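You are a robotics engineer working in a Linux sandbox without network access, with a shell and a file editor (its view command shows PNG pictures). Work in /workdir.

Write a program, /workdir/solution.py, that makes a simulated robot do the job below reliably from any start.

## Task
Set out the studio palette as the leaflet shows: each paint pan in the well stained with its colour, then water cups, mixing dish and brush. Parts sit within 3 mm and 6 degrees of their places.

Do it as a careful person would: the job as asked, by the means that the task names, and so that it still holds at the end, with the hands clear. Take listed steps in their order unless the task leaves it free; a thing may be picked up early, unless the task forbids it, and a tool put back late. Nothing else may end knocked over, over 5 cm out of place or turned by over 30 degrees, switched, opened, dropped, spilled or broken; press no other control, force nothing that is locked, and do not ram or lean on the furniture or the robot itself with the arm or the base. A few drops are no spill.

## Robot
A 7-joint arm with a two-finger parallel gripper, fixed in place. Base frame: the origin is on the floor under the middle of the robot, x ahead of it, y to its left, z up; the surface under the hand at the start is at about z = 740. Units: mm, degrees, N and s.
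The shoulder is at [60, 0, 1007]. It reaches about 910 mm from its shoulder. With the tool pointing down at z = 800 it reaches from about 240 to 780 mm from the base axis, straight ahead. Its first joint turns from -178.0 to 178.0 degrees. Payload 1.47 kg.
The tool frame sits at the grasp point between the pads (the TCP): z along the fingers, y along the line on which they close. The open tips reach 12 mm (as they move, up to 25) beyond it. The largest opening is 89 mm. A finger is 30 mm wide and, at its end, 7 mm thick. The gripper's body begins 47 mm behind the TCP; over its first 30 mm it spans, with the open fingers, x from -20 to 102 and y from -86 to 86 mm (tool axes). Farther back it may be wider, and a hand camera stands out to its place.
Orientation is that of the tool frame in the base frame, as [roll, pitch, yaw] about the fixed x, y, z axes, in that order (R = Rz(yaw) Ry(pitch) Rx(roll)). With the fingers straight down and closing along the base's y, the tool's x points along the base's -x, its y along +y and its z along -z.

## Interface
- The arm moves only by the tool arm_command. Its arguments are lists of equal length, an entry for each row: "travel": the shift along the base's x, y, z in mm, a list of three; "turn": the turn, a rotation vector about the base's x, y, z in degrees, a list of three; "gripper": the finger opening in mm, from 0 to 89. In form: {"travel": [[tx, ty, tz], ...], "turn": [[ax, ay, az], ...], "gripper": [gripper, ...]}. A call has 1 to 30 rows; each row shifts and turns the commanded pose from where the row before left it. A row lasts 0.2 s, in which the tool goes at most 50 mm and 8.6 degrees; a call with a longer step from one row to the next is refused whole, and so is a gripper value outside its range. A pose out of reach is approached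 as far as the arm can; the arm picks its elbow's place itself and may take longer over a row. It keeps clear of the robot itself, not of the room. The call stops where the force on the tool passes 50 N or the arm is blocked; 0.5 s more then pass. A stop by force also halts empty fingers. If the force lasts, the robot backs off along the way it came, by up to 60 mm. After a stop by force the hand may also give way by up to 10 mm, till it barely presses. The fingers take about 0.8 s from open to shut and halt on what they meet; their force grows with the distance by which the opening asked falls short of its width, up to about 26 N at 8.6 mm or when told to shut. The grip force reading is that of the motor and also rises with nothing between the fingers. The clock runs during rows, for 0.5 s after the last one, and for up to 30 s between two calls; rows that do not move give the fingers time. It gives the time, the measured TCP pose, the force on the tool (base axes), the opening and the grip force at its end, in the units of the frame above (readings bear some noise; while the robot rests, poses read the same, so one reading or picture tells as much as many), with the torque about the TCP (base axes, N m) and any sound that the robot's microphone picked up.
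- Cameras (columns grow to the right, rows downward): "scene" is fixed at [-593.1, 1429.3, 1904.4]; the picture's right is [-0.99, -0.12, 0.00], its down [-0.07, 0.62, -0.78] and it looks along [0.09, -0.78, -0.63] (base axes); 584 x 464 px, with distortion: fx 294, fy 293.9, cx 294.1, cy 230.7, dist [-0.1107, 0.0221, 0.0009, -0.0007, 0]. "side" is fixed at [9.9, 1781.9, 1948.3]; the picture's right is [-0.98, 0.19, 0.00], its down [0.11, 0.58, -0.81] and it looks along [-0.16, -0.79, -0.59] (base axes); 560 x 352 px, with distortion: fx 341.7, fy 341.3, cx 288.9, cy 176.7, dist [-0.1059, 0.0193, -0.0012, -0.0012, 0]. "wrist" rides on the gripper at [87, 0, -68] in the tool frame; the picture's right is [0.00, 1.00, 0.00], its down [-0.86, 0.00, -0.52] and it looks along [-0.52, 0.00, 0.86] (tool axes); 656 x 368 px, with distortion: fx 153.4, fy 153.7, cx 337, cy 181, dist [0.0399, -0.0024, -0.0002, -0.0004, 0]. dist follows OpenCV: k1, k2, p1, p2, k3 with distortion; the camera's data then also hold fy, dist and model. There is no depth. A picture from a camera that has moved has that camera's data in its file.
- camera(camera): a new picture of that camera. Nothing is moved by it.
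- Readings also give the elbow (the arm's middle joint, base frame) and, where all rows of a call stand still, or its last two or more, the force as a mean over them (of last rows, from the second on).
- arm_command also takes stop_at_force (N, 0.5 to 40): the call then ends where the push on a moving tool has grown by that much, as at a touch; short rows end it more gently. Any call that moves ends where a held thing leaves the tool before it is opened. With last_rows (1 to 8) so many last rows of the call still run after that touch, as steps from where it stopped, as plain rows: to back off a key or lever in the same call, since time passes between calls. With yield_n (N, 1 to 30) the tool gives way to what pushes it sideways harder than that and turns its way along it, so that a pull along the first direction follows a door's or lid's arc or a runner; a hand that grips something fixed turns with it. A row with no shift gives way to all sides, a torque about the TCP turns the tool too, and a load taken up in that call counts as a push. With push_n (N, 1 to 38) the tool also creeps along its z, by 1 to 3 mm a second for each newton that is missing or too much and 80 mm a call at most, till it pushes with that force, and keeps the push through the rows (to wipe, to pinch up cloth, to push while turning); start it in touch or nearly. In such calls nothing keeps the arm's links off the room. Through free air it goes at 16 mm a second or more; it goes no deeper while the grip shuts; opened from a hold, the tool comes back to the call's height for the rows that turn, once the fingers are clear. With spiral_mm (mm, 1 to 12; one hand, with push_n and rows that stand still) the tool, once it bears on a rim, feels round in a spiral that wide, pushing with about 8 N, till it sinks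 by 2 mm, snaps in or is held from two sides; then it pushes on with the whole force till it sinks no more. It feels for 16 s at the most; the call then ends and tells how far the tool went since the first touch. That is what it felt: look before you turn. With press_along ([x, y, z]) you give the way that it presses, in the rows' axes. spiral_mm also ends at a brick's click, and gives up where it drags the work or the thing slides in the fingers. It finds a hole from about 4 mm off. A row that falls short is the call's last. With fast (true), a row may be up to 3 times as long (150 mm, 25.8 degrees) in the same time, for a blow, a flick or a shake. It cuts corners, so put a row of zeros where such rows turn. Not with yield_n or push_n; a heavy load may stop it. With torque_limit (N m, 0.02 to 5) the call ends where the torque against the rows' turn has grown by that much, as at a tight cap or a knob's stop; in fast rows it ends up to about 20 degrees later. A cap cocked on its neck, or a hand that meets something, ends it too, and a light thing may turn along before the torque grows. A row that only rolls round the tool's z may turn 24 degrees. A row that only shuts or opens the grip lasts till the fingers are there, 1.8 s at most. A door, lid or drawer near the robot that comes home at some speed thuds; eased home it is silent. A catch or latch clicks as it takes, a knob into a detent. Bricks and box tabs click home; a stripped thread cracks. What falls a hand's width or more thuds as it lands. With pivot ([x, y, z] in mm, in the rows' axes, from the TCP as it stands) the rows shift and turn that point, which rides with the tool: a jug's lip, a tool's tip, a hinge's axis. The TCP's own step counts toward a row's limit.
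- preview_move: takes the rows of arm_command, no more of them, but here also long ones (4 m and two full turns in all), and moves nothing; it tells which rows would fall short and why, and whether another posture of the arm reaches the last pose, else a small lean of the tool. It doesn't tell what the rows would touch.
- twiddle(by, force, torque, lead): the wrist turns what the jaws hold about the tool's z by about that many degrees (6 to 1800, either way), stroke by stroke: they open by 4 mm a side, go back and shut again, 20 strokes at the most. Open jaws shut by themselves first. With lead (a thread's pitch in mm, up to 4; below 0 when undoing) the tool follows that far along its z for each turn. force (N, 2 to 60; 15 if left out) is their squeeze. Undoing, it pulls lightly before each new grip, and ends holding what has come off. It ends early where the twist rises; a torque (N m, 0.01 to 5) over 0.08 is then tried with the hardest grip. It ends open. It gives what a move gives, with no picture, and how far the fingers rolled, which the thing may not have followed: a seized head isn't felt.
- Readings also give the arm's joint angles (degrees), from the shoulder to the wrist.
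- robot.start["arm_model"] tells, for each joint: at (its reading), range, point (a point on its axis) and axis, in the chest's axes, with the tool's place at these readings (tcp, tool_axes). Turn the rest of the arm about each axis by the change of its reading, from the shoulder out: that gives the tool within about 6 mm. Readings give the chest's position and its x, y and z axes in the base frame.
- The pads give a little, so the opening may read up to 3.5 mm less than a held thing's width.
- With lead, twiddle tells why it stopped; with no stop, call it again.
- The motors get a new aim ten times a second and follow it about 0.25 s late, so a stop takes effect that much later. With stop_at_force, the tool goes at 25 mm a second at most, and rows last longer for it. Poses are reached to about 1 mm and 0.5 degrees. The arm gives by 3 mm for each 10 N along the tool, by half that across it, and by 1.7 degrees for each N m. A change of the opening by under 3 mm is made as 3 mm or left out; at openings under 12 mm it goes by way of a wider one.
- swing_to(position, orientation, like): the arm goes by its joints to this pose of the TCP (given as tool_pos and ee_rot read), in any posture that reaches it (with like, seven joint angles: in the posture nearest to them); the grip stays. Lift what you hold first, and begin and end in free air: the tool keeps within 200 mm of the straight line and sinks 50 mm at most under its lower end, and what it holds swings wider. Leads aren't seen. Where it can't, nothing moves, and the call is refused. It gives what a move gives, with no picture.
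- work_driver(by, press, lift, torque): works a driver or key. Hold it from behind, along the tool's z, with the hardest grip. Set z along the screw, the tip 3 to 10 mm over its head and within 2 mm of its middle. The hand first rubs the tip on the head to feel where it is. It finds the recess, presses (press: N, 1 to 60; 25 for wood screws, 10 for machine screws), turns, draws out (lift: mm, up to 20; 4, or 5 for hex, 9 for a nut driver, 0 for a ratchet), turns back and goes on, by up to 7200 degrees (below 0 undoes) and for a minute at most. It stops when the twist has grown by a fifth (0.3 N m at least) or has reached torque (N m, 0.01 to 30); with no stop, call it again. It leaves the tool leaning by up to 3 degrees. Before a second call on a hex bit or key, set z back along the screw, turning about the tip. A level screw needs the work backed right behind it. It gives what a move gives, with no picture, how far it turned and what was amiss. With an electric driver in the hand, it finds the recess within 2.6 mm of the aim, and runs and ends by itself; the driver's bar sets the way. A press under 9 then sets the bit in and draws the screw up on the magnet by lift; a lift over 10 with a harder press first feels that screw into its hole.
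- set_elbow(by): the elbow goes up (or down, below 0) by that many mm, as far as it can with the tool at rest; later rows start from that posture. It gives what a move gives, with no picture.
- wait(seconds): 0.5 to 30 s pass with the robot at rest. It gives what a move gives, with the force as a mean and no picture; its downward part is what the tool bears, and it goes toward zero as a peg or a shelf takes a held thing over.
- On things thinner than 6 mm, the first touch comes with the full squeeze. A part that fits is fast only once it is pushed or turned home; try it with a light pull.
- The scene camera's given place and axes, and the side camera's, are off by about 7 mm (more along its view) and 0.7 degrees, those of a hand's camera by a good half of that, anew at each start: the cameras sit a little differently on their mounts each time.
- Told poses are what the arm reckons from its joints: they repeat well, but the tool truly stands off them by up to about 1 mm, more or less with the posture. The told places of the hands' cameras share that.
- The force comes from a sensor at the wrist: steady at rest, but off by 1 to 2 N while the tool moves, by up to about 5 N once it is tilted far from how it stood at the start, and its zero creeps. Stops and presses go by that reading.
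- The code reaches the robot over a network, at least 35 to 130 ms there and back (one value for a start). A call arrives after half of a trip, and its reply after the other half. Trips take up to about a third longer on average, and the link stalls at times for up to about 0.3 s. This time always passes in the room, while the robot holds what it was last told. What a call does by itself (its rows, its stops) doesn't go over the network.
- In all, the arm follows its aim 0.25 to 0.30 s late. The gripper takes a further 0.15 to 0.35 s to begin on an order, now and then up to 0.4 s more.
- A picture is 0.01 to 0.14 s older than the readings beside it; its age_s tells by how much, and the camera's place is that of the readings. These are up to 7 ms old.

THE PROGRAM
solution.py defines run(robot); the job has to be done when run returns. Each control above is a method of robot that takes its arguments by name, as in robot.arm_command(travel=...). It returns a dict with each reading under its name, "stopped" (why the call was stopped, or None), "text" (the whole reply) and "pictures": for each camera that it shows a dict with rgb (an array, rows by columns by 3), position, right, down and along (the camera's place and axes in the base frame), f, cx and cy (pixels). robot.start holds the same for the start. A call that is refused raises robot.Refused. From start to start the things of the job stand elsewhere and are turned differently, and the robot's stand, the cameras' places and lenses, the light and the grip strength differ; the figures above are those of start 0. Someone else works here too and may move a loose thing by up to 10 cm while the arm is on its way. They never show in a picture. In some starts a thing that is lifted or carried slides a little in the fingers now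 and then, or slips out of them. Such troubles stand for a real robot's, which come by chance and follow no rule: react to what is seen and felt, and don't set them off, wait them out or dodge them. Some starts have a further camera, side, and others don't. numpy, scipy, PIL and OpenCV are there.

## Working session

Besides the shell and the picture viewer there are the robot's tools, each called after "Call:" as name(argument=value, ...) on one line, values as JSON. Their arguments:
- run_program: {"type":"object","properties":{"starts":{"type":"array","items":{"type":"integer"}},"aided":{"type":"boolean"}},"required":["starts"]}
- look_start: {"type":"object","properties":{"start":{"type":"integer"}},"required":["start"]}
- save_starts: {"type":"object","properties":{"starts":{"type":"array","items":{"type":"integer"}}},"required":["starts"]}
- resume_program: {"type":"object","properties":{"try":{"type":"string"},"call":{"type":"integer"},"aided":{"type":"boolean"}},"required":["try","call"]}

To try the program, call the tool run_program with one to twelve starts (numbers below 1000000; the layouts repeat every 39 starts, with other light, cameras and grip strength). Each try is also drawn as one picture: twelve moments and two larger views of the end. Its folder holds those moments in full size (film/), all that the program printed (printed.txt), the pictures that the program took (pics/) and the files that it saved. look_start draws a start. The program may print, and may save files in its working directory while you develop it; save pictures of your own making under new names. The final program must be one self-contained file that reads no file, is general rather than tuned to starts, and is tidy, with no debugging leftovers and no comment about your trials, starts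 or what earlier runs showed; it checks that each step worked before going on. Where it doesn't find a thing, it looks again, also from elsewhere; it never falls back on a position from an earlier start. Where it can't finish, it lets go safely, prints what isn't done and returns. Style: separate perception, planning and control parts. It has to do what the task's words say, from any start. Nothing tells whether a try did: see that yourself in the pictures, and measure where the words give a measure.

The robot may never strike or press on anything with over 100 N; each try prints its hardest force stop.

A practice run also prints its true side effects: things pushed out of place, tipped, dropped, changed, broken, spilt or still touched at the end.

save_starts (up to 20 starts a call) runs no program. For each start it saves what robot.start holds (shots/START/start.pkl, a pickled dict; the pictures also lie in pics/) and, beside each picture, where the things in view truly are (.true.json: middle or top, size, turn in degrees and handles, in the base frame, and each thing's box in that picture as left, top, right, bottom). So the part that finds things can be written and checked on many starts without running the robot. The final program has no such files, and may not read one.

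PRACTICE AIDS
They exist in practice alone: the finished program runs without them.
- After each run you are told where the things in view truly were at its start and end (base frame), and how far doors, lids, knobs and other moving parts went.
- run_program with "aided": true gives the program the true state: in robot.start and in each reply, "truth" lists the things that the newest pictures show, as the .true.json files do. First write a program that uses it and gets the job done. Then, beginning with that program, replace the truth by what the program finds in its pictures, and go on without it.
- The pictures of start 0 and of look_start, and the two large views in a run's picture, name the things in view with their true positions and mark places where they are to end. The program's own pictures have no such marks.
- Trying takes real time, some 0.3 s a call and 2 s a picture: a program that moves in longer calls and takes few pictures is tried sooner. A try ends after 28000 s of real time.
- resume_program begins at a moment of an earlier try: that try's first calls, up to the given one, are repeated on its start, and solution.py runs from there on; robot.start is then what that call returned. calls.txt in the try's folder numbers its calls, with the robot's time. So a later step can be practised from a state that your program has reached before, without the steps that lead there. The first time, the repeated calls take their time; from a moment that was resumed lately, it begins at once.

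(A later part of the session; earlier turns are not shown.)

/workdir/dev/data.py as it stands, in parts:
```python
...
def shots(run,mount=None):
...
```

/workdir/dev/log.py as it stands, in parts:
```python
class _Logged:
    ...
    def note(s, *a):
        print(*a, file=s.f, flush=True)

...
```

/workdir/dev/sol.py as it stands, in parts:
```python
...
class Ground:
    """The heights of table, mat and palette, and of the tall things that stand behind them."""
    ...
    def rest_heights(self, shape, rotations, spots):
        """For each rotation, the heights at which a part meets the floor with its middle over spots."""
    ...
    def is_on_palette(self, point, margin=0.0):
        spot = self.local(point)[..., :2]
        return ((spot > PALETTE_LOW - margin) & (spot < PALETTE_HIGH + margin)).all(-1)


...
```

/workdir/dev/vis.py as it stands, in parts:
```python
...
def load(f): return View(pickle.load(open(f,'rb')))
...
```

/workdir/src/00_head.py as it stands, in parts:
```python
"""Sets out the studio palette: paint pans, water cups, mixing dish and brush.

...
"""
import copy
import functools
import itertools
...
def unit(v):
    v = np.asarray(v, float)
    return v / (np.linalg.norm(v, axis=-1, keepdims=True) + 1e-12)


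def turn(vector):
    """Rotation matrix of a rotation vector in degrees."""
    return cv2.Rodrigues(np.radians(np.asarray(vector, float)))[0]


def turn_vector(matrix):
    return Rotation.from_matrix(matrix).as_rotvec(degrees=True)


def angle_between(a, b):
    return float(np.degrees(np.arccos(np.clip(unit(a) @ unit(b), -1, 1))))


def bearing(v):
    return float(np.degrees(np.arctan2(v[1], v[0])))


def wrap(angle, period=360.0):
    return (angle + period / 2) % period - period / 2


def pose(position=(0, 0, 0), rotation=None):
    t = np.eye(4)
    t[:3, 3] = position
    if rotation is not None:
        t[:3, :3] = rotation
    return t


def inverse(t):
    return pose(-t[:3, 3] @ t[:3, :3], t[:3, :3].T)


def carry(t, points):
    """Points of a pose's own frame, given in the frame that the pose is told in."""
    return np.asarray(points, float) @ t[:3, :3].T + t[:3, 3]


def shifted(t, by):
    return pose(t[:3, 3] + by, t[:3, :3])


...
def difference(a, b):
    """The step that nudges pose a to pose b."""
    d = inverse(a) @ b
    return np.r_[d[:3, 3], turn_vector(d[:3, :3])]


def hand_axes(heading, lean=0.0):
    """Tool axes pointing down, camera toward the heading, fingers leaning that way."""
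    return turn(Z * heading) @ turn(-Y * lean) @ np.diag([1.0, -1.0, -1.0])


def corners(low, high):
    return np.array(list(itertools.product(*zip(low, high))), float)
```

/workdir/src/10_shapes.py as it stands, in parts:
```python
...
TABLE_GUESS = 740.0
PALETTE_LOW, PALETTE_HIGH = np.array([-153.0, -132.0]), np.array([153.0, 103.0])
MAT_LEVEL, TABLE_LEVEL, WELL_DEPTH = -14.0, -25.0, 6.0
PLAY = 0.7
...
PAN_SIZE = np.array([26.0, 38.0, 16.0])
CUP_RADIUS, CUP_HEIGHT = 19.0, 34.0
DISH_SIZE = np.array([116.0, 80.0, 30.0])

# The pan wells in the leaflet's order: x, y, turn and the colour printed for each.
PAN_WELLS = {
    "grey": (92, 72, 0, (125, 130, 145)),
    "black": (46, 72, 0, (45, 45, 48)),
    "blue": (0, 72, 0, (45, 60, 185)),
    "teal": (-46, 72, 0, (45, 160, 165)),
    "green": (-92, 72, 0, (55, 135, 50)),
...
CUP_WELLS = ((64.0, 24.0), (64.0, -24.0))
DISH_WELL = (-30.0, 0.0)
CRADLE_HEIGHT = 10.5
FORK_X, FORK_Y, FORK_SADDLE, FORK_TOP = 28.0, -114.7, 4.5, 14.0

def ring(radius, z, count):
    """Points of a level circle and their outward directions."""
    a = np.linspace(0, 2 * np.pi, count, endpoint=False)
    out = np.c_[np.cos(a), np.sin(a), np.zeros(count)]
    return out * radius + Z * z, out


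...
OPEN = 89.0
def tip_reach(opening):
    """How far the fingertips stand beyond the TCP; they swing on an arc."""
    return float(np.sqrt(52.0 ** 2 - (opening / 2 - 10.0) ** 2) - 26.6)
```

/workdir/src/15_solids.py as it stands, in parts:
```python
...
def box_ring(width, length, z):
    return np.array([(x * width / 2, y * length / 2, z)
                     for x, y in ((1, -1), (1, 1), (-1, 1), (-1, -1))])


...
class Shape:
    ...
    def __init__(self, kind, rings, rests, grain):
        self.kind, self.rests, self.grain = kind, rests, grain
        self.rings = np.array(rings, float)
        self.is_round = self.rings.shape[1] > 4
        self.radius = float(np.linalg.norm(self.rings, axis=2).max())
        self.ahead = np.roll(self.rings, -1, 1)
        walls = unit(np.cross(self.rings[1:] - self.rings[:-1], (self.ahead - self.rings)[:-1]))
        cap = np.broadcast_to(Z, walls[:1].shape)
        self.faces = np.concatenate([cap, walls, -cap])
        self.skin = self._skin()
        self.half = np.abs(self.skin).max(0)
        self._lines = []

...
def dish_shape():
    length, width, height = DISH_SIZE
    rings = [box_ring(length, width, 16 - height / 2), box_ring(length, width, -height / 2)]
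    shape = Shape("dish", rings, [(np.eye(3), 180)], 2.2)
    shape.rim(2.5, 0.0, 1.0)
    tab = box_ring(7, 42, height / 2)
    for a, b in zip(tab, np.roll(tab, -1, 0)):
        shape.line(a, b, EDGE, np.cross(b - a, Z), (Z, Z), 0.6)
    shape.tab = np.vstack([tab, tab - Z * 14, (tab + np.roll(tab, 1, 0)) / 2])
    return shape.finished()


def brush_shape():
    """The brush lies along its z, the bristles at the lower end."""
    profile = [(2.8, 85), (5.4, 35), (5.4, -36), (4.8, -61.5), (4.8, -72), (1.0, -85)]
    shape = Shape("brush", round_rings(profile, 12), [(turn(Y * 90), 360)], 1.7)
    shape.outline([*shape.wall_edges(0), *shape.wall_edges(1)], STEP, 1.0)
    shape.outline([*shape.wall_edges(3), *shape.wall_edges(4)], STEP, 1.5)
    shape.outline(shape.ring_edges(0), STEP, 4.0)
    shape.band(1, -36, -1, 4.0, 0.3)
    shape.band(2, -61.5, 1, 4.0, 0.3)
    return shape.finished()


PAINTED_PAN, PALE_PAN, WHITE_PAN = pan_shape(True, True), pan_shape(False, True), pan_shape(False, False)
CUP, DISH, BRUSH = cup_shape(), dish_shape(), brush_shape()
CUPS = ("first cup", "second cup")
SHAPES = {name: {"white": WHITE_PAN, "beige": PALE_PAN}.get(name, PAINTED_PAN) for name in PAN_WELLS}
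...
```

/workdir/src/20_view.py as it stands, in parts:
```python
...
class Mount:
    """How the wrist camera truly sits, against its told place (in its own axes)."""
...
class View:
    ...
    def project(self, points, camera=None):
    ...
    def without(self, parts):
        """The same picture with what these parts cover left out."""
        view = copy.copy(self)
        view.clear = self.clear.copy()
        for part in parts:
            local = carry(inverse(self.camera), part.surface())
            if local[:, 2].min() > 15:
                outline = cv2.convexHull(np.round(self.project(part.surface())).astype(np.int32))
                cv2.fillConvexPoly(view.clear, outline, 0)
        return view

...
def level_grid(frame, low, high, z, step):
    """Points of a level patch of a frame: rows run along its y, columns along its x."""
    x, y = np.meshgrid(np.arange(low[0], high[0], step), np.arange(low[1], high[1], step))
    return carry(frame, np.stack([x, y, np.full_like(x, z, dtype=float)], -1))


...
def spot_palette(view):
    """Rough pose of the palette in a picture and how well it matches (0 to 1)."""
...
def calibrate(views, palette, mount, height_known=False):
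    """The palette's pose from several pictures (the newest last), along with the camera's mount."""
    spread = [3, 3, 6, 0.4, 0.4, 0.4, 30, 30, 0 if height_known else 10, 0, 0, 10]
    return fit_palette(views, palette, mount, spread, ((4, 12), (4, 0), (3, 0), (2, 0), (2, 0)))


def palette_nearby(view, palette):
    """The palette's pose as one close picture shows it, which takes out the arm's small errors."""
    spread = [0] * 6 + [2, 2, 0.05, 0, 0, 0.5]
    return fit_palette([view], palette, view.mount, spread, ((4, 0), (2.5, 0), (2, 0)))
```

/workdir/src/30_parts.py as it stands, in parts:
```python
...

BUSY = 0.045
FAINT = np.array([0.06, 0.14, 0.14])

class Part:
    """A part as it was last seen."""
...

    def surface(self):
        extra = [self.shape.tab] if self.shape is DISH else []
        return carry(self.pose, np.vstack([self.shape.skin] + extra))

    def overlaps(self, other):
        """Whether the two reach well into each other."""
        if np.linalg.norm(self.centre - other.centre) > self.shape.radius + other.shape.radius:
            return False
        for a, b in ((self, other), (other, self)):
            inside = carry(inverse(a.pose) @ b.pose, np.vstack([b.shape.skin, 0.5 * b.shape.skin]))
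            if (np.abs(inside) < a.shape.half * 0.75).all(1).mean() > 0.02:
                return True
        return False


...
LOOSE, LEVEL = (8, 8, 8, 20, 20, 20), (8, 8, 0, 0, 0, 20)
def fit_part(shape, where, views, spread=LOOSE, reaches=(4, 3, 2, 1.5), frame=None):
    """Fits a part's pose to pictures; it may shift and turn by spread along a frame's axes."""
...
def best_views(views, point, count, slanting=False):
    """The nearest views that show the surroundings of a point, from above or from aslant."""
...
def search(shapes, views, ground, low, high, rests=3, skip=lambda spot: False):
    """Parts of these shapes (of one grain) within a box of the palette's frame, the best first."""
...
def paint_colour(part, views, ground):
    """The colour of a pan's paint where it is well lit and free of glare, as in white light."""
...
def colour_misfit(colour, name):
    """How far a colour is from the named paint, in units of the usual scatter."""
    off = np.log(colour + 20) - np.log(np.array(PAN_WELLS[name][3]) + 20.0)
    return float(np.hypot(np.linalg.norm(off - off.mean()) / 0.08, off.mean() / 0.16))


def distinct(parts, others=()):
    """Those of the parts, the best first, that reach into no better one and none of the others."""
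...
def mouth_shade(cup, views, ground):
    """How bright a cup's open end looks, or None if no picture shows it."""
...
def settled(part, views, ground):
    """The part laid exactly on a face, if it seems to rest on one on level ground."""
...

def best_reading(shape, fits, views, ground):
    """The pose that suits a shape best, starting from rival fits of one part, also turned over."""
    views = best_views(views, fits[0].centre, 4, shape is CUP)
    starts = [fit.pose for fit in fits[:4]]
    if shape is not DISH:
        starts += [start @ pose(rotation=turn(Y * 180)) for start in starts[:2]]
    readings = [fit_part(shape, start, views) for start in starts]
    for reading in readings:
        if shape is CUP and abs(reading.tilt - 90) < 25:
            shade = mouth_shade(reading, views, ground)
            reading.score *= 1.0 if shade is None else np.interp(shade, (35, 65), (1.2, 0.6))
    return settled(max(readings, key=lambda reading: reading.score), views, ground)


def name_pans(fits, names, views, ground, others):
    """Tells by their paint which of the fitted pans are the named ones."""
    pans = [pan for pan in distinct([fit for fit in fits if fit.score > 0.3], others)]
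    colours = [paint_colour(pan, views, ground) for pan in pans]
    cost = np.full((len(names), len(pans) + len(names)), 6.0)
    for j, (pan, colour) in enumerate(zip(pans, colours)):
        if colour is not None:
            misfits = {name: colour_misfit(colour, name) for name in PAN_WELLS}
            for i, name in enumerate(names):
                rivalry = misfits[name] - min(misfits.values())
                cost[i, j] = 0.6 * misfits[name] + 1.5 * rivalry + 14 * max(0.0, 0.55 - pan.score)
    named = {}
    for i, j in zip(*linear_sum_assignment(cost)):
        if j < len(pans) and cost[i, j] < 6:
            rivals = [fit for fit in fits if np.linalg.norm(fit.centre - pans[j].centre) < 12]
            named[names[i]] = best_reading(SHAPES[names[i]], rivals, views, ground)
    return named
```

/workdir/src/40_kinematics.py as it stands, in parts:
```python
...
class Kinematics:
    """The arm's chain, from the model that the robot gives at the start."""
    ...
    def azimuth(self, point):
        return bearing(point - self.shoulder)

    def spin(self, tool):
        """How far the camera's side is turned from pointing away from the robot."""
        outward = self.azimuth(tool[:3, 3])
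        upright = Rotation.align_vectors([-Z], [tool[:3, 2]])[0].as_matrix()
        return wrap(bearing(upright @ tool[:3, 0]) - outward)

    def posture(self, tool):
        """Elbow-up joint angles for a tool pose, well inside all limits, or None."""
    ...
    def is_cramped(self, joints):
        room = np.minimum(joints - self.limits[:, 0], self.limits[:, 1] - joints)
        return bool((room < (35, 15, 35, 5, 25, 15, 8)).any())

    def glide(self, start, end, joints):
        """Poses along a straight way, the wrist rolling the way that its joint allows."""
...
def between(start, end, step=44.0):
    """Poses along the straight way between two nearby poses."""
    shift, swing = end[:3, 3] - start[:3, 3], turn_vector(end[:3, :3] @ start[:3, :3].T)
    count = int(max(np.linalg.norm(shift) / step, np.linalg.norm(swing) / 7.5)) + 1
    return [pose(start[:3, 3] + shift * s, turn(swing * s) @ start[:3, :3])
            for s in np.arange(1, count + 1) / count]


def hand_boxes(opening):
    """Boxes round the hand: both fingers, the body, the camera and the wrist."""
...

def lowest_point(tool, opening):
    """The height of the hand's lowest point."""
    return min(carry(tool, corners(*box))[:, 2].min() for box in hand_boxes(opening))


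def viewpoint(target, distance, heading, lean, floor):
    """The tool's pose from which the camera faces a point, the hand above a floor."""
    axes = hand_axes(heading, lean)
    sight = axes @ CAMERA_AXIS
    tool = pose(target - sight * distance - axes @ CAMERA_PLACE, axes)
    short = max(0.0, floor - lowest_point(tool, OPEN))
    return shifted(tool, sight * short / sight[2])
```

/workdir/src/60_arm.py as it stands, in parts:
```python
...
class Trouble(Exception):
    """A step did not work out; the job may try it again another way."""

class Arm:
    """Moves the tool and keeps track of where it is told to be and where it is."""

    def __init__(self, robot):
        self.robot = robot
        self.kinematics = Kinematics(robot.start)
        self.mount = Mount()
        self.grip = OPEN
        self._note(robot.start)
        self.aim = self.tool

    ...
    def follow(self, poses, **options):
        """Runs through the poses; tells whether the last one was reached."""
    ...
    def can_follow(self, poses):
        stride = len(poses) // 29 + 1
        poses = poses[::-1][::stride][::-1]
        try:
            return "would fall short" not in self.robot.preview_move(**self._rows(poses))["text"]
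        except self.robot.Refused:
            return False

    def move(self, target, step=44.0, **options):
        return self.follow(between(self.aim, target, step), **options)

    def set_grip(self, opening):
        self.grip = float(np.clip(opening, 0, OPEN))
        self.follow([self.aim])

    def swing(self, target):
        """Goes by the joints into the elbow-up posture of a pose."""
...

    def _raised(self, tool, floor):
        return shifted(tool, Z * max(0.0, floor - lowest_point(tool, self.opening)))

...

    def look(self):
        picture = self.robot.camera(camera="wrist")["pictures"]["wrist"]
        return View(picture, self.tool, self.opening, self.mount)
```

```bash
cd /workdir && python3 - <<'E'
p='/workdir/src/10_shapes.py'
s=open(p).read()
s=s.replace("-14.0, -25.0, 6.0","-13.0, -24.0, 7.0").replace("28.0, -114.7, 4.5, 14.0","28.0, -114.7, 5.5, 15.0").replace("CRADLE_HEIGHT = 10.5","BRUSH_RADIUS, CRADLE_HEIGHT = 5.4, 9.6")
open(p,'w').write(s)

p='/workdir/src/15_solids.py'
s=open(p).read()
s=s.replace("(5.4, 35), (5.4, -36)","(BRUSH_RADIUS, 35), (BRUSH_RADIUS, -36)")
s=s.rstrip('\n')+'''

# Where each part belongs, in the palette's frame and in the order of the work.
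HOMES = {name: pose((x, y, PAN_SIZE[2] / 2 - WELL_DEPTH), turn(Z * angle))
         for name, (x, y, angle, _) in PAN_WELLS.items()}
HOMES.update({name: pose((*well, CUP_HEIGHT / 2 - WELL_DEPTH)) for name, well in zip(CUPS, CUP_WELLS)})
HOMES["mixing dish"] = pose((*DISH_WELL, DISH_SIZE[2] / 2 - WELL_DEPTH))
HOMES["brush"] = pose((0, FORK_Y, FORK_SADDLE + BRUSH_RADIUS), turn(Y * 90))
STAGES = (tuple(PAN_WELLS), CUPS, ("mixing dish",), ("brush",))


'''
open(p,'w').write(s)

p='/workdir/src/30_parts.py'
s=open(p).read()
a=s.index("def best_reading"); b=s.index("def name_pans")
s=s[:a]+'''def likelihood(part, views, ground):
    """How much a fit's score counts, given how it lies and what its faces look like."""
    if part.shape is CUP and abs(part.tilt - 90) < 25:
        shade = mouth_shade(part, views, ground)
        return 1.0 if shade is None else float(np.interp(shade, (35, 65), (1.25, 0.6)))
    if part.shape is PALE_PAN and part.tilt > 135:
        foot = paint_colour(Part(PALE_PAN, part.pose @ TURNED_OVER), views, ground)
        if foot is not None and colour_misfit(foot, "beige") < colour_misfit(foot, "white"):
            return 0.3
    return float(np.interp(part.tilt, (100, 112, 160, 170), (1.0, 0.7, 0.7, 0.9)))


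def best_reading(shape, fits, views, ground):
    """The pose that suits a shape best, starting from rival fits of one part, also turned over."""
    views = best_views(views, fits[0].centre, 4, shape is CUP)
    starts = [fit.pose for fit in fits[:4]]
    if shape is not DISH:
        starts += [start @ TURNED_OVER for start in starts[:2]]
    readings = [fit_part(shape, start, views) for start in starts]
    best = max(readings, key=lambda reading: reading.score * likelihood(reading, views, ground))
    return settled(best, views, ground)


'''+s[b:]
s=s.replace("BUSY = 0.045\n","TURNED_OVER = pose(rotation=turn(Y * 180))\nBUSY = 0.045\n")
s+='''def recognise(name, views, ground, low, high, others):
    """The named part if the pictures show it within a box of the palette's frame, or None."""
    shape = SHAPES[name]
    if shape.kind == "pan":
        fits = search([PAINTED_PAN, WHITE_PAN], views, ground, low, high, len(shape.rests))
        return name_pans(fits, [name], views, ground, others).get(name)
    fits = [fit for fit in search([shape], views, ground, low, high) if distinct([fit], others)]
    if not fits:
        return None
    rivals = [fit for fit in fits if np.linalg.norm(fit.centre - fits[0].centre) < 12]
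    part = best_reading(shape, rivals, views, ground)
    return part if part.score > SURE[shape.kind] else None


def confirmed(name, part, views, ground):
    """The part fitted anew if the pictures still show it about where it was, or None."""
    found = best_reading(part.shape, [part], views, ground)
    if found.score < SURE[part.shape.kind] + 0.05 or np.linalg.norm(found.centre - part.centre) > 6:
        return None
    if name in PAN_WELLS:
        return name_pans([found], [name], views, ground, ()).get(name)
    return found


def off_home(name, part, palette):
    """How far a part is from its place: level distance, height and angle."""
    home = palette @ HOMES[name]
    shift = part.centre - home[:3, 3]
    angle = angle_between(part.pose[:3, 2], home[:3, 2])
    if not part.shape.is_round:
        angle = np.hypot(angle, wrap(bearing(part.pose[:3, 0]) - bearing(home[:3, 0]), 180))
    return np.array([np.linalg.norm(shift[:2]), abs(shift[2]), angle])


'''
s=s.replace("FAINT = np","SURE = {\"pan\": 0.35, \"cup\": 0.3, \"dish\": 0.33, \"brush\": 0.4}\nFAINT = np")
open(p,'w').write(s)

p='/workdir/src/40_kinematics.py'
s=open(p).read()
a=s.index("def lowest_point"); b=s.index("def viewpoint")
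s=s[:a]+'''@functools.lru_cache(maxsize=None)
def hand_points(opening):
    """Points on the hand's surface; close together on the fingers."""
    points = []
    for index, (low, high) in enumerate(hand_boxes(opening)):
        spacing = (4, 4, 10, 12, 12, 20, 25)[index]
        lines = [np.linspace(a, b, int(abs(b - a) / spacing) + 2) for a, b in zip(low, high)]
        grid = np.stack(np.meshgrid(*lines), -1).reshape(-1, 3)
        points.append(grid[((grid == low) | (grid == high)).any(1)])
    return np.vstack(points)


def lowest_point(tool, opening):
    """The height of the hand's lowest point."""
    return (hand_points(round(opening)) @ tool[2, :3]).min() + tool[2, 3]


def backed(tool, by):
    """A tool pose drawn back along the fingers."""
    return shifted(tool, -by * tool[:3, 2])


'''+s[b:]
open(p,'w').write(s)
E
cat > src/50_grips.py <<'E'
# =============================================================================
# Planning: room, grips and places
# =============================================================================


class Room:
    """What the hand has to keep clear of: the ground and the parts that lie about."""

    def __init__(self, ground, parts=(), blocks=()):
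        self.ground = ground
        self.cruise = ground.palette[2, 3] + 38
        self.hub = ground.palette[:3, 3] + Z * 100
        self.heights = np.maximum(ground.floor, ground.tall)
        for points in [*blocks, *(piece for part in parts for piece in part.pieces())]:
            local = ground.local(points)
            outline = cv2.convexHull(np.round(local[:, :2] - ground.LOW).astype(np.int32))
            block = cv2.fillConvexPoly(np.full_like(self.heights, TABLE_LEVEL), outline, local[:, 2].max())
            np.maximum(self.heights, block, self.heights)
        self.tight, self.wide = (cv2.dilate(self.heights, cv2.getStructuringElement(cv2.MORPH_ELLIPSE, (n, n)))
                                 for n in (5, 13))

    def clearance(self, tool, opening, heights):
        points = carry(tool, hand_points(round(opening)))
        return float((points[:, 2] - self.ground.height(points, heights)).min())

    def is_open(self, tool, opening):
        return self.clearance(tool, opening, self.wide) > 6

    def risk(self, tool, width, way):
        """How close the hand comes to things when it leaves a grip along a way; inf if it touches."""
        poses = [(tool, width), (tool, width + SLACK), (shifted(tool, way * 12), width + SLACK)]
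        if min(self.clearance(*p, self.tight) for p in poses) < 1.2:
            return np.inf
        return float(np.clip((1.2 - self.clearance(tool, width + SLACK, self.wide)) / 3, 0, 1.5))

    def pulled_in(self, tool):
        """A pose brought forward from the tall things, so that the hand can turn freely."""
        excess = max(0.0, self.ground.local(tool[:3, 3])[1] - 20)
        return shifted(tool, -excess * self.ground.palette[:3, 1])

    def free_spots(self, radius):
        """Points of the mat with nothing within a radius, and how much room each has."""
        free = cv2.distanceTransform((self.heights == MAT_LEVEL).astype(np.uint8), cv2.DIST_L2, 5)
        spots = level_grid(self.ground.palette, self.ground.mat_low, self.ground.mat_high, MAT_LEVEL, 15)
        spots = spots.reshape(-1, 3)
        space = self.ground.height(spots, free) - self.ground.palette[2, 3]
        enough = space >= min(radius, space.max())
        return spots[enough], space[enough]


# How much wider than a part the fingers open round it.
SLACK = 9.0
# For each kind: the middle of the grip, and how far past it the fingertips may reach, with costs.
GRIPS = {"pan": (0.0, ((3.0, 0.0), (-1.0, 0.3))),
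         "cup": (0.0, ((6.0, 0.0), (-2.0, 0.1))),
         "dish": (8.0, ((3.5, 0.0), (1.0, 0.4), (-1.5, 0.8))),
         "brush": (0.0, ((6.0, 0.0), (3.5, 0.4)))}
# The tilt from which each kind of part, let go, surely falls on its foot.
RIGHTING = {"pan": 31.0, "cup": 21.0, "dish": 1.0, "brush": 1.0}

Plan = collections.namedtuple("Plan", "cost grip width release home")


def levelled(part):
    """A part's pose; a round one is turned about its axis till its y is level."""
    if not part.shape.is_round or part.tilt < 2:
        return part.pose
    return part.pose @ pose(rotation=turn(Z * bearing(-part.pose[2, :3])))


def grips(part):
    """Ways to hold a part: cost, the tool's pose in the part's frame and the width held."""
    kind = part.shape.kind
    if part.shape.is_round:
        closings = [(way, 2 * part.shape.half[0]) for way in ring(1, 0, 24)[0]]
    else:
        widths = [(X, PAN_SIZE[0]), (Y, PAN_SIZE[1])] if kind == "pan" else [(X, TAB_SIZE[0])]
        closings = [(side * way, width) for way, width in widths for side in (-1, 1)]
    middle, depths = GRIPS[kind]
    for (closing, width), pitch in itertools.product(closings, range(-180, 180, 15)):
        along = turn(closing * pitch) @ -Z
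        axes = np.array([np.cross(closing, along), closing, along]).T
        lean = angle_between(part.pose[:3, :3] @ along, -Z)
        if lean > 62 or abs(part.pose[2, :3] @ closing) > 0.7:
            continue
        for depth, cost in depths:
            if kind == "cup" and depth < 0 and abs(along[2]) < 0.7:
                continue
            grip = pose(Z * middle + along * (depth - tip_reach(width)), axes)
            yield cost + (lean / 25) ** 2 + width / 60, grip, width


class Planner:
    """Chooses how to grip a part and where to take it."""

    def __init__(self, kinematics, room):
        self.kinematics, self.room = kinematics, room

    def _awkwardness(self, tool):
        return (abs(self.kinematics.spin(tool)) / 150) ** 4

    def _in_reach(self, tool):
        return all(self.kinematics.posture(t) is not None for t in (tool, backed(tool, 35), shifted(tool, Z * 50)))

    def homings(self, name, grip, width):
        """The hand's poses that put a part in its place, with their costs."""
        palette = self.room.ground.palette
        for angle in range(0, 360, 15 if SHAPES[name].is_round else 180):
            home = HOMES[name] @ pose(rotation=turn(Z * angle))
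            tool = palette @ home @ grip
            lean = angle_between(tool[:3, 2], -Z)
            if lean < 31:
                outward = unit(home[:3, 3] * (1, 1, 0)) @ (home @ grip)[:3, 0]
                yield ((lean / 20) ** 2 + self._awkwardness(tool) + 0.3 * outward
                       + self.room.risk(tool, width, Z)), tool, home

    def _set_down_spots(self, part):
        spots, space = self.room.free_spots(part.shape.radius + 22)
        reach = np.linalg.norm((spots - self.kinematics.shoulder)[:, :2], axis=1)
        cost = (np.abs(reach - 480) / 80) ** 2 - np.minimum(space, 70) / 15 \
            + np.linalg.norm(spots - part.centre, axis=1) / 250
        chosen = []
        for spot in spots[np.argsort(cost)]:
            if len(chosen) < 3 and all(np.linalg.norm(spot - other) > 60 for other in chosen):
                chosen.append(spot)
        return chosen

    def set_downs(self, part, grip, width, spots=None):
        """The hand's poses that leave a part on the mat the right way up, or nearer to it."""
        shape, held = part.shape, inverse(grip)
        leans = []
        for lean in range(-20, 61, 5):
            tilt = angle_between(hand_axes(0, lean) @ held[:3, 2], Z)
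            off = abs(tilt - 90) if shape is BRUSH else tilt
            if off <= RIGHTING[shape.kind] + 0.1:
                leans.append((off / 20 + (lean / 45) ** 2, lean))
            elif part.tilt > 135 and 80 < tilt < 106:
                leans.append((3 + abs(tilt - 90) / 20 + (lean / 45) ** 2 + width / -20, lean))
        for rank, spot in enumerate(spots or self._set_down_spots(part)):
            for (cost, lean), aside in itertools.product(sorted(leans)[:3], (0, -40, 40, -80, 80)):
                rotation = hand_axes(self.kinematics.azimuth(spot) + aside, lean) @ held[:3, :3]
                tool = pose(spot - Z * (shape.skin @ rotation[2]).min(), rotation) @ grip
                yield cost + rank / 3 + abs(aside) / 100 + self.room.risk(tool, width, -tool[:3, 2]), tool, None

    def plans(self, name, part, aside=False):
        """Ways to take a part home, the best first, and then ways to set it down for a new grip."""
        picks = []
        for cost, grip, width in grips(part):
            tool = part.pose @ grip
            cost += self._awkwardness(tool) + self.room.risk(tool, width, -tool[:3, 2])
            if cost < np.inf:
                picks.append((cost, grip, width))
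        picks.sort(key=lambda pick: pick[0])
        spots = self._set_down_spots(part)
        for ends in (lambda g, w: self.homings(name, g, w),
                     lambda g, w: self.set_downs(part, g, w, spots))[aside:]:
            plans, tried = [], 0
            for cost, grip, width in picks:
                options = sorted((end for end in ends(grip, width) if end[0] < np.inf), key=lambda end: end[0])
                if options and self._in_reach(part.pose @ grip):
                    reached = (end for end in options if self._in_reach(end[1]))
                    plans += [Plan(cost + more, grip, width, tool, home)
                              for more, tool, home in itertools.islice(reached, 1)]
                    tried += 1
                if tried >= 12:
                    break
            yield from sorted(plans, key=lambda plan: plan.cost)[:4]


E
python3 - <<'E'
p='/workdir/src/00_head.py'
s=open(p).read()
s=s.replace("import copy\n","import collections\nimport copy\n")
open(p,'w').write(s)
p='/workdir/src/10_shapes.py'
s=open(p).read()
s=s.replace("DISH_SIZE = np.array([116.0, 80.0, 30.0])\n","DISH_SIZE = np.array([116.0, 80.0, 30.0])\nTAB_SIZE = np.array([7.0, 42.0, 14.0])\n")
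open(p,'w').write(s)
p='/workdir/src/15_solids.py'
s=open(p).read()
s=s.replace("box_ring(length, width, 16 - height / 2)","box_ring(length, width, height / 2 - TAB_SIZE[2])").replace("tab = box_ring(7, 42, height / 2)","tab = box_ring(*TAB_SIZE[:2], height / 2)")
s=s.replace("shape.tab = np.vstack([tab, tab - Z * 14, (tab + np.roll(tab, 1, 0)) / 2])","shape.pieces.append(np.vstack([tab, tab - Z * TAB_SIZE[2]]))")
s=s.replace("        self.half = np.abs","        self.pieces = [self.skin]\n        self.half = np.abs")
open(p,'w').write(s)
p='/workdir/src/30_parts.py'
s=open(p).read()
a=s.index("    def surface(self):"); b=s.index("    def overlaps")
s=s[:a]+'''    def pieces(self):
        """Points on each of the part's convex pieces."""
        return [carry(self.pose, piece) for piece in self.shape.pieces]

'''+s[b:]
open(p,'w').write(s)
p='/workdir/src/20_view.py'
s=open(p).read()
s=s.replace('''        for part in parts:
            local = carry(inverse(self.camera), part.surface())
            if local[:, 2].min() > 15:
                outline = cv2.convexHull(np.round(self.project(part.surface())).astype(np.int32))
''','''        for piece in (piece for part in parts for piece in part.pieces()):
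            if carry(inverse(self.camera), piece)[:, 2].min() > 15:
                outline = cv2.convexHull(np.round(self.project(piece)).astype(np.int32))
''')
open(p,'w').write(s)

p='/workdir/src/60_arm.py'
s=open(p).read()
s=s.replace("        self.grip = OPEN\n","        self.grip = OPEN\n        self.load = np.zeros((1, 3))\n")
a=s.index("    def _raised(self"); b=s.index("    def look(self)")
s=s[:a]+'''    def settle(self, target):
        """Goes to a nearby pose and takes out what the arm falls short by."""
        for _ in range(3):
            off = difference(self.tool, target)
            if np.linalg.norm(off[:3]) < 0.3 and np.linalg.norm(off[3:]) < 0.25:
                break
            if not self.move(self.aim @ inverse(self.tool) @ target):
                break

    def feel(self, target, step, force):
        """Creeps to a pose; tells whether it got there without a touch."""
        return self.move(self.aim @ inverse(self.tool) @ target, step, stop_at_force=force)

    def raised(self, tool, floor):
        """A pose lifted till the hand and what it holds are above a floor."""
        lowest = min(lowest_point(tool, self.grip), carry(tool, self.load)[:, 2].min())
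        return shifted(tool, Z * max(0.0, floor - lowest))

    def _routes(self, target, room):
        """Ways up, across and down to a target: straight, or turning well away from tall things."""
        first, last = self.raised(self.aim, room.cruise), self.raised(target, room.cruise)
        for start, end in ((first, last), (room.pulled_in(first), room.pulled_in(last))):
            across = [self.raised(t, room.cruise) for t in self.kinematics.glide(start, end, self.joints)]
            if all(room.is_open(t, self.grip) for t in across[:-1]) or start is not first:
                poses = [self.aim]
                for waypoint in [first, start, *across, last, target]:
                    if np.abs(difference(poses[-1], waypoint)).max() > 0.05:
                        poses += between(poses[-1], waypoint, 48.0)
                yield poses[1:] or [target]

    def _glide(self, target, room, then):
        for poses in self._routes(target, room):
            if self.can_follow(poses + list(then)):
                if not self.follow(poses):
                    raise Trouble("the arm was stopped on its way")
                return True
        return False

    def travel(self, target, room, then=()):
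        """Goes to a target from which the further poses are in reach; tells whether it could.

        Where the straight way would cramp the arm, it first changes posture over the palette.
        """
        if not self.kinematics.is_cramped(self.joints) and self._glide(target, room, then):
            if not self.kinematics.is_cramped(self.joints):
                return True
        for share in (0.5, 0.8, 0.0):
            spot = room.hub + (target[:3, 3] - room.hub) * (share, share, 0)
            twist = self.kinematics.azimuth(spot) - self.kinematics.azimuth(target[:3, 3])
            over = room.pulled_in(self.raised(pose(spot, turn(Z * twist) @ target[:3, :3]), room.cruise + 55))
            if self.kinematics.posture(over) is None:
                continue
            self.move(self.raised(self.aim, room.cruise))
            self.move(room.pulled_in(self.raised(self.aim, room.cruise + 55)))
            if self.swing(over) and self._glide(target, room, then):
                return True
        return False

'''+s[b:]
open(p,'w').write(s)
E
cat > src/65_hand.py <<'E'
class Hand:
    """Takes, carries and lets go of parts, checking each step."""

    def __init__(self, arm):
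        self.arm = arm
        self.shape = self.held = None
        self.width = OPEN

    def part(self):
        """The part in the fingers."""
        return Part(self.shape, self.arm.tool @ self.held)

    def is_holding(self):
        return self.held is not None and abs(self.arm.opening - self.width + 1.5) < 4

    def check_hold(self):
        if not self.is_holding():
            raise Trouble("the part is not in the fingers")

    def take(self, part, grip, width):
        """From just behind a grip, goes round the part, shuts the fingers and lifts it."""
        arm, tool = self.arm, part.pose @ grip
        arm.settle(backed(tool, 12))
        if not arm.feel(tool, 2.5, 4):
            arm.move(backed(tool, HOVER))
            raise Trouble("the fingers met something")
        arm.settle(tool)
        seen = inverse(arm.tool) @ part.pose
        arm.set_grip(max(0.0, width - 12))
        self.shape, self.width = part.shape, width
        self.held = pose(seen[:3, 3] * (1, 0, 1) + Y * inverse(grip)[1, 3], inverse(grip)[:3, :3])
        arm.load = carry(self.held, part.shape.skin)
        self.check_hold()
        arm.move(shifted(arm.aim, Z * 20), 10)
        self.check_hold()

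    def look(self):
        """A picture, by which the part's pose in the fingers is brought up to date."""
        view = self.arm.look()
        fit = fit_part(self.shape, self.part().pose, [view], IN_HAND, (6, 4, 3, 2, 1.5), self.arm.tool)
        if fit.score > 0.2:
            self.held = inverse(self.arm.tool) @ fit.pose
        return view

    def lower(self, seated):
        """Lowers the part to a pose of the hand; gives how far above that it came to bear."""
        self.arm.feel(shifted(seated, -Z * 0.8), 1.5, 4)
        return self.arm.tool[2, 3] - seated[2, 3]

    def jiggle(self, seated):
        """Feels round for the well's mouth; gives how far the part then is above its seat."""
        self.arm.follow([self.arm.aim], push_n=8, spiral_mm=3.5, press_along=[0.0, 0.0, -1.0])
        self.arm.aim = self.arm.tool
        return self.arm.tool[2, 3] - seated[2, 3]

    def let_go(self, way):
        """Opens the fingers a little and draws back; gives the part as it was left."""
        arm, part = self.arm, self.part()
        arm.set_grip(self.width + SLACK)
        self.held, arm.load = None, np.zeros((1, 3))
        arm.move(shifted(arm.aim, way * 12), 6)
        arm.move(shifted(arm.aim, way * (HOVER - 12)))
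        return part


HOVER = 34.0
IN_HAND = (4, 0.3, 2, 0.5, 8, 0.5)


E
cat > src/70_job.py <<'E'
# =============================================================================
# The job
# =============================================================================

TOLERANCE = np.array([2.0, 2.0, 4.5])


class Job:
    """Finds the things and sets them out one by one."""

    def __init__(self, robot):
        self.robot = robot
        self.arm = Arm(robot)
        self.hand = Hand(self.arm)
        self.kinematics = self.arm.kinematics
        self.ground = None
        self.parts, self.placed, self.fixtures = {}, set(), []

    # Looking ---------------------------------------------------------------

    def others(self, *names):
        return [part for name, part in self.parts.items() if name not in names]

    def room(self, name=None):
        """The room for handling the named part, or for moving about among all of them."""
        blocks = list(self.fixtures)
        if name == "mixing dish" and name in self.parts and self.hand.held is None:
            blocks.append(self.parts[name].pieces()[0])
        return Room(self.ground, self.others(name), blocks)

    def look_at(self, room, point, distance, heading, lean):
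        """A picture of a point, from as near to the wished side as the arm and the room allow."""
        self.arm.grip = OPEN
        changes = sorted(itertools.product((0, -25, 25, -50, 50, -90, 90), (0, 12, -12, 25, 40)),
                         key=lambda change: abs(change[0]) / 2 + abs(change[1]))
        tries = 0
        for aside, more in changes:
            tool = viewpoint(point, distance, heading + aside, lean + more, room.cruise)
            if tries < 3 and room.is_open(tool, OPEN) and self.kinematics.posture(tool) is not None:
                tries += 1
                if self.arm.travel(tool, room):
                    return [self.arm.look()]
        return []

    def spot_the_palette(self):
        """A picture that shows the palette and its rough pose; the hand turns about to find it."""
        arm, start = self.arm, self.arm.raised(self.arm.tool, TABLE_GUESS + 300)
        for angle in (None, 0, 35, -35, 70, -70, 105, -105):
            if angle is not None and not arm.swing(pose(turn(Z * angle) @ (420, 0, start[2, 3]), hand_axes(angle, 15))):
                continue
            view = arm.look()
            palette, score = spot_palette(view)
            if score > 0.45:
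                palette, share = calibrate([view], palette, arm.mount)
                if share > 0.5:
                    return view, palette
        raise Trouble("the palette is not in sight")

    def find_palette(self):
        """Measures the palette and the camera's mount from several sides and by a light touch."""
        arm = self.arm
        view, palette = self.spot_the_palette()
        views, room = [view], Room(Ground(palette))
        for distance, aside, lean in ((230, 0, 20), (190, 60, 35), (170, 110, 0), (190, -50, 30),
                                      (160, -110, -5), (150, 0, 50), (150, -60, -15)):
            views += self.look_at(room, palette[:3, 3], distance, self.kinematics.azimuth(palette[:3, 3]) + aside, lean)
            palette, share = calibrate(views, palette, arm.mount)
        if share < 0.5:
            raise Trouble("the palette could not be measured")
        spots = [carry(palette, (x, -90, tip_reach(0))) for x in (-130, 130)]
        spot = min(spots, key=lambda s: abs(np.linalg.norm(s[:2]) - 480))
        touch = pose(spot, hand_axes(self.kinematics.azimuth(spot)))
        arm.grip = 0.0
        if arm.travel(shifted(touch, Z * 8), room) and not arm.feel(shifted(touch, -Z * 4), 1.0, 2):
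            arm.follow([arm.aim])
            if abs(arm.tool[2, 3] - spot[2]) < 3.5:
                palette = calibrate(views, shifted(palette, Z * (arm.tool[2, 3] - spot[2])), arm.mount, True)[0]
        arm.move(shifted(arm.aim, Z * 40))
        self.ground = Ground(palette)
        return views

    def survey(self, views=(), twist=0):
        """Looks all round the palette and takes stock of the parts that are not in place."""
        palette, room, views = self.ground.palette, self.room(), list(views)
        for x, y, aside, lean in SURVEY:
            point = carry(palette, (x, y, 0))
            views += self.look_at(room, point, 190, self.kinematics.azimuth(point) + aside + twist, lean)
        self.ground = ground = Ground(palette, views)
        self.parts = {name: self.parts[name] for name in self.placed}
        low, high = ground.mat_low - 46, ground.mat_high + (46, 70)

        def skip(spot):
            return (not twist and ground.is_on_palette(spot, -5)) or ground.height(spot, ground.tall) > spot[2] + 20

        for name, box in (("mixing dish", (low + 30, high - 30)), ("brush", ((-80, 110), (80, 180))),
                          ("brush", (low + 30, high - 30))):
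            if name not in self.parts:
                part = recognise(name, views, ground, *box, self.others())
                self.parts.update({name: part} if part else {})
        fits = search([PAINTED_PAN, WHITE_PAN], views, ground, low, high, 5 if twist else 3, skip)
        missing = [name for name in PAN_WELLS if name not in self.parts]
        self.parts.update(name_pans(fits, missing, views, ground, self.others()))
        missing = [name for name in CUPS if name not in self.parts]
        fits = search([CUP], views, ground, low, high, skip=skip) if missing else []
        for guess in distinct(fits, self.others())[:6]:
            if missing and distinct([guess], self.others()):
                cup = self.seek(missing[0], guess, 16)[0]
                self.parts.update({missing.pop(0): cup} if cup else {})
        self.note_cradle()

    def note_cradle(self):
        """A brush that lies above the mat is on its cradle, which stays behind."""
        brush = self.parts.get("brush")
        if brush and not self.fixtures and not self.ground.is_on_palette(brush.centre):
            if brush.centre[2] - self.ground.height(brush.centre) > BRUSH_RADIUS + 5:
                axes = pose(brush.centre, turn(Z * bearing(brush.pose[:3, 2])))
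                self.fixtures = [carry(axes, corners((x - 5, -14, -10), (x + 5, 14, 6))) for x in (-FORK_X, FORK_X)]

    def inspect(self, part, distance=135):
        """Close pictures of a part from two sides, or three if it does not lie flat."""
        room, heading = self.room(), self.kinematics.azimuth(part.centre)
        sides = [(heading + aside, 0) for aside in (-50, 50)]
        if part.shape is not BRUSH and part.tilt > 45:
            axis = heading + wrap(bearing(part.pose[:3, 2]) - heading, 180)
            sign = -1 if axis > heading else 1
            sides = [(axis + sign * aside, lean) for aside, lean in ((15, -8), (90, 20), (165, -8))]
        elif distance > 135 or (part.shape is not BRUSH and part.tilt > 6):
            sides = [(heading + aside, lean) for aside, lean in ((-85, 0), (0, 15), (85, 0))]
        if self.kinematics.spin(self.arm.tool) > 0:
            sides.reverse()
        distance += 0.6 * (part.shape.radius - 25)
        return [view for side in sides for view in self.look_at(room, part.centre, distance, *side)]

    def seek(self, name, guess, reach):
        """The named part as seen from close by, if it lies within reach of a guess, and the pictures."""
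        views = self.inspect(guess)
        part = views and confirmed(name, guess, views, self.ground)
        if part and abs(part.tilt - guess.tilt) < 30:
            return part, views
        spot = self.ground.local(guess.centre)[:2]
        for size in sorted({16, reach}):
            if size > 16:
                views += self.inspect(Part(PAINTED_PAN, pose(guess.centre)), 230)
            part = views and recognise(name, views, self.ground, spot - size, spot + size, self.others(name))
            if part:
                views = self.inspect(part) + (views if size == 16 else [])
                part = confirmed(name, part, views, self.ground)
            if part:
                return part, views
        return None, views

    def find(self, name):
        """Where the named part is now, and close pictures of it; looks ever more widely."""
        for twist in (None, 40, -40):
            if twist:
                self.survey(twist=twist)
            if name in self.parts:
                part, views = self.seek(name, self.parts[name], 128)
                if part:
                    self.parts[name] = part = Part(part.shape, levelled(part), part.score)
                    return part, views
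        raise Lost("it was not found")

    def sits_right(self, name, views):
        """Whether the pictures show the named part seated in its place."""
        shape, home = SHAPES[name], self.ground.palette @ HOMES[name]
        views = [view.without(self.others(name)) for view in views] if shape is DISH else views
        part = fit_part(shape, home, views, LEVEL if len(views) < 2 else LOOSE)
        return part.score > SURE[shape.kind] and (off_home(name, part, self.ground.palette) < TOLERANCE).all()

    # Handling --------------------------------------------------------------

    def pick(self, name, part, views, aside=False):
        """Picks a part up by the best plan that the arm can carry out, after a last look."""
        arm, room = self.arm, self.room(name)
        for plan in Planner(self.kinematics, room).plans(name, part, aside):
            tool = part.pose @ plan.grip
            arm.grip = plan.width + SLACK
            if not arm.travel(backed(tool, HOVER), room, [backed(tool, HOVER / 2), tool, shifted(tool, Z * 40)]):
                continue
            view = arm.look()
            last = fit_part(part.shape, part.pose, [view], LEVEL)
            if last.score < 0.5 * part.score or np.linalg.norm(last.centre - part.centre) > 3:
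                raise Trouble("the part has moved")
            part = fit_part(part.shape, part.pose, [view, view, *views[:3]], (2, 2, 0.1, 0.1, 0.1, 3))
            self.hand.take(part, plan.grip, plan.width)
            return plan
        return None

    def carry_to(self, name, tool, height):
        """Brings the held part to a height above a pose of the hand."""
        arrived = self.arm.travel(shifted(tool, Z * height), self.room(name), [tool])
        self.hand.check_hold()
        if not arrived:
            raise Trouble("the place is out of reach")

    def put_home(self, name, plan):
        """Lines the held part up over its place, lowers it in and lets go."""
        arm, hand = self.arm, self.hand
        height = WELL_DEPTH + 8
        self.carry_to(name, self.ground.palette @ plan.home @ inverse(hand.held), height)
        for attempt in range(3):
            for _ in range(3):
                view = hand.look()
                palette, share = palette_nearby(view.without([hand.part(), *self.others(name)]), self.ground.palette)
                seated = (palette if share > 0.4 else self.ground.palette) @ plan.home @ inverse(hand.held)
                change = np.abs(difference(arm.tool, shifted(seated, Z * height))).max()
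                arm.settle(shifted(seated, Z * height))
                hand.check_hold()
                if change < 2.5:
                    break
            short = hand.lower(seated)
            if short > 3 and attempt and hand.shape is not BRUSH:
                short = hand.jiggle(seated)
            if short < 3 or attempt == 2:
                break
            arm.move(shifted(seated, Z * height))
        hand.check_hold()
        self.parts[name] = hand.let_go(Z)

    def set_down(self, name, tool):
        """Sets the held part down on the mat, for a new grip."""
        arm, hand = self.arm, self.hand
        self.carry_to(name, tool, 12)
        arm.feel(shifted(tool, -Z * 5), 1.5, 3)
        part = hand.let_go(-arm.tool[:3, 2])
        self.parts[name] = Part(part.shape, self.as_it_falls(part))

    def as_it_falls(self, part):
        """The pose in which a part that is let go will probably come to lie."""
        rotation = part.pose[:3, :3]
        if part.shape is not BRUSH and part.tilt < 45:
            rotation = Rotation.align_vectors([Z], [rotation[:, 2]])[0].as_matrix() @ rotation
        return pose((*part.centre[:2], self.ground.rest_heights(part.shape, rotation[None], part.centre[None])[0, 0]),
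                    rotation)

    def free_the_hand(self, name):
        """After a mishap: sets down what the fingers still hold and notes where the part may be."""
        arm, hand = self.arm, self.hand
        if hand.held is None:
            return
        if hand.is_holding():
            ends = Planner(self.kinematics, self.room(name)).set_downs(hand.part(), inverse(hand.held), hand.width)
            for cost, tool, _ in sorted(ends, key=lambda end: end[0])[:3]:
                with contextlib.suppress(Trouble):
                    if cost < np.inf and hand.is_holding():
                        return self.set_down(name, tool)
        if hand.is_holding():
            arm.feel(shifted(arm.tool, -Z * 150), 3, 3)
        part = hand.let_go(Z)
        self.parts[name] = Part(part.shape, self.as_it_falls(part))

    def clear_the_way(self, name):
        """Moves the nearest loose neighbour of a part that cannot be gripped."""
        centre = self.parts[name].centre
        loose = {other: np.linalg.norm(part.centre - centre) - part.shape.radius
                 for other, part in self.parts.items() if other != name and other not in self.placed}
        for other in sorted(loose, key=loose.get)[:2]:
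            if loose[other] < 70:
                try:
                    plan = self.pick(other, *self.find(other), aside=True)
                    if plan:
                        return self.set_down(other, plan.release)
                finally:
                    self.free_the_hand(other)
        raise Trouble("there is no way to grip it")

    def set_out(self, name):
        """Brings one part to its place, as often as that takes."""
        self.placed.discard(name)
        for _ in range(9):
            try:
                part, views = self.find(name)
                if (off_home(name, part, self.ground.palette) < TOLERANCE).all():
                    break
                plan = self.pick(name, part, views)
                if plan is None:
                    self.clear_the_way(name)
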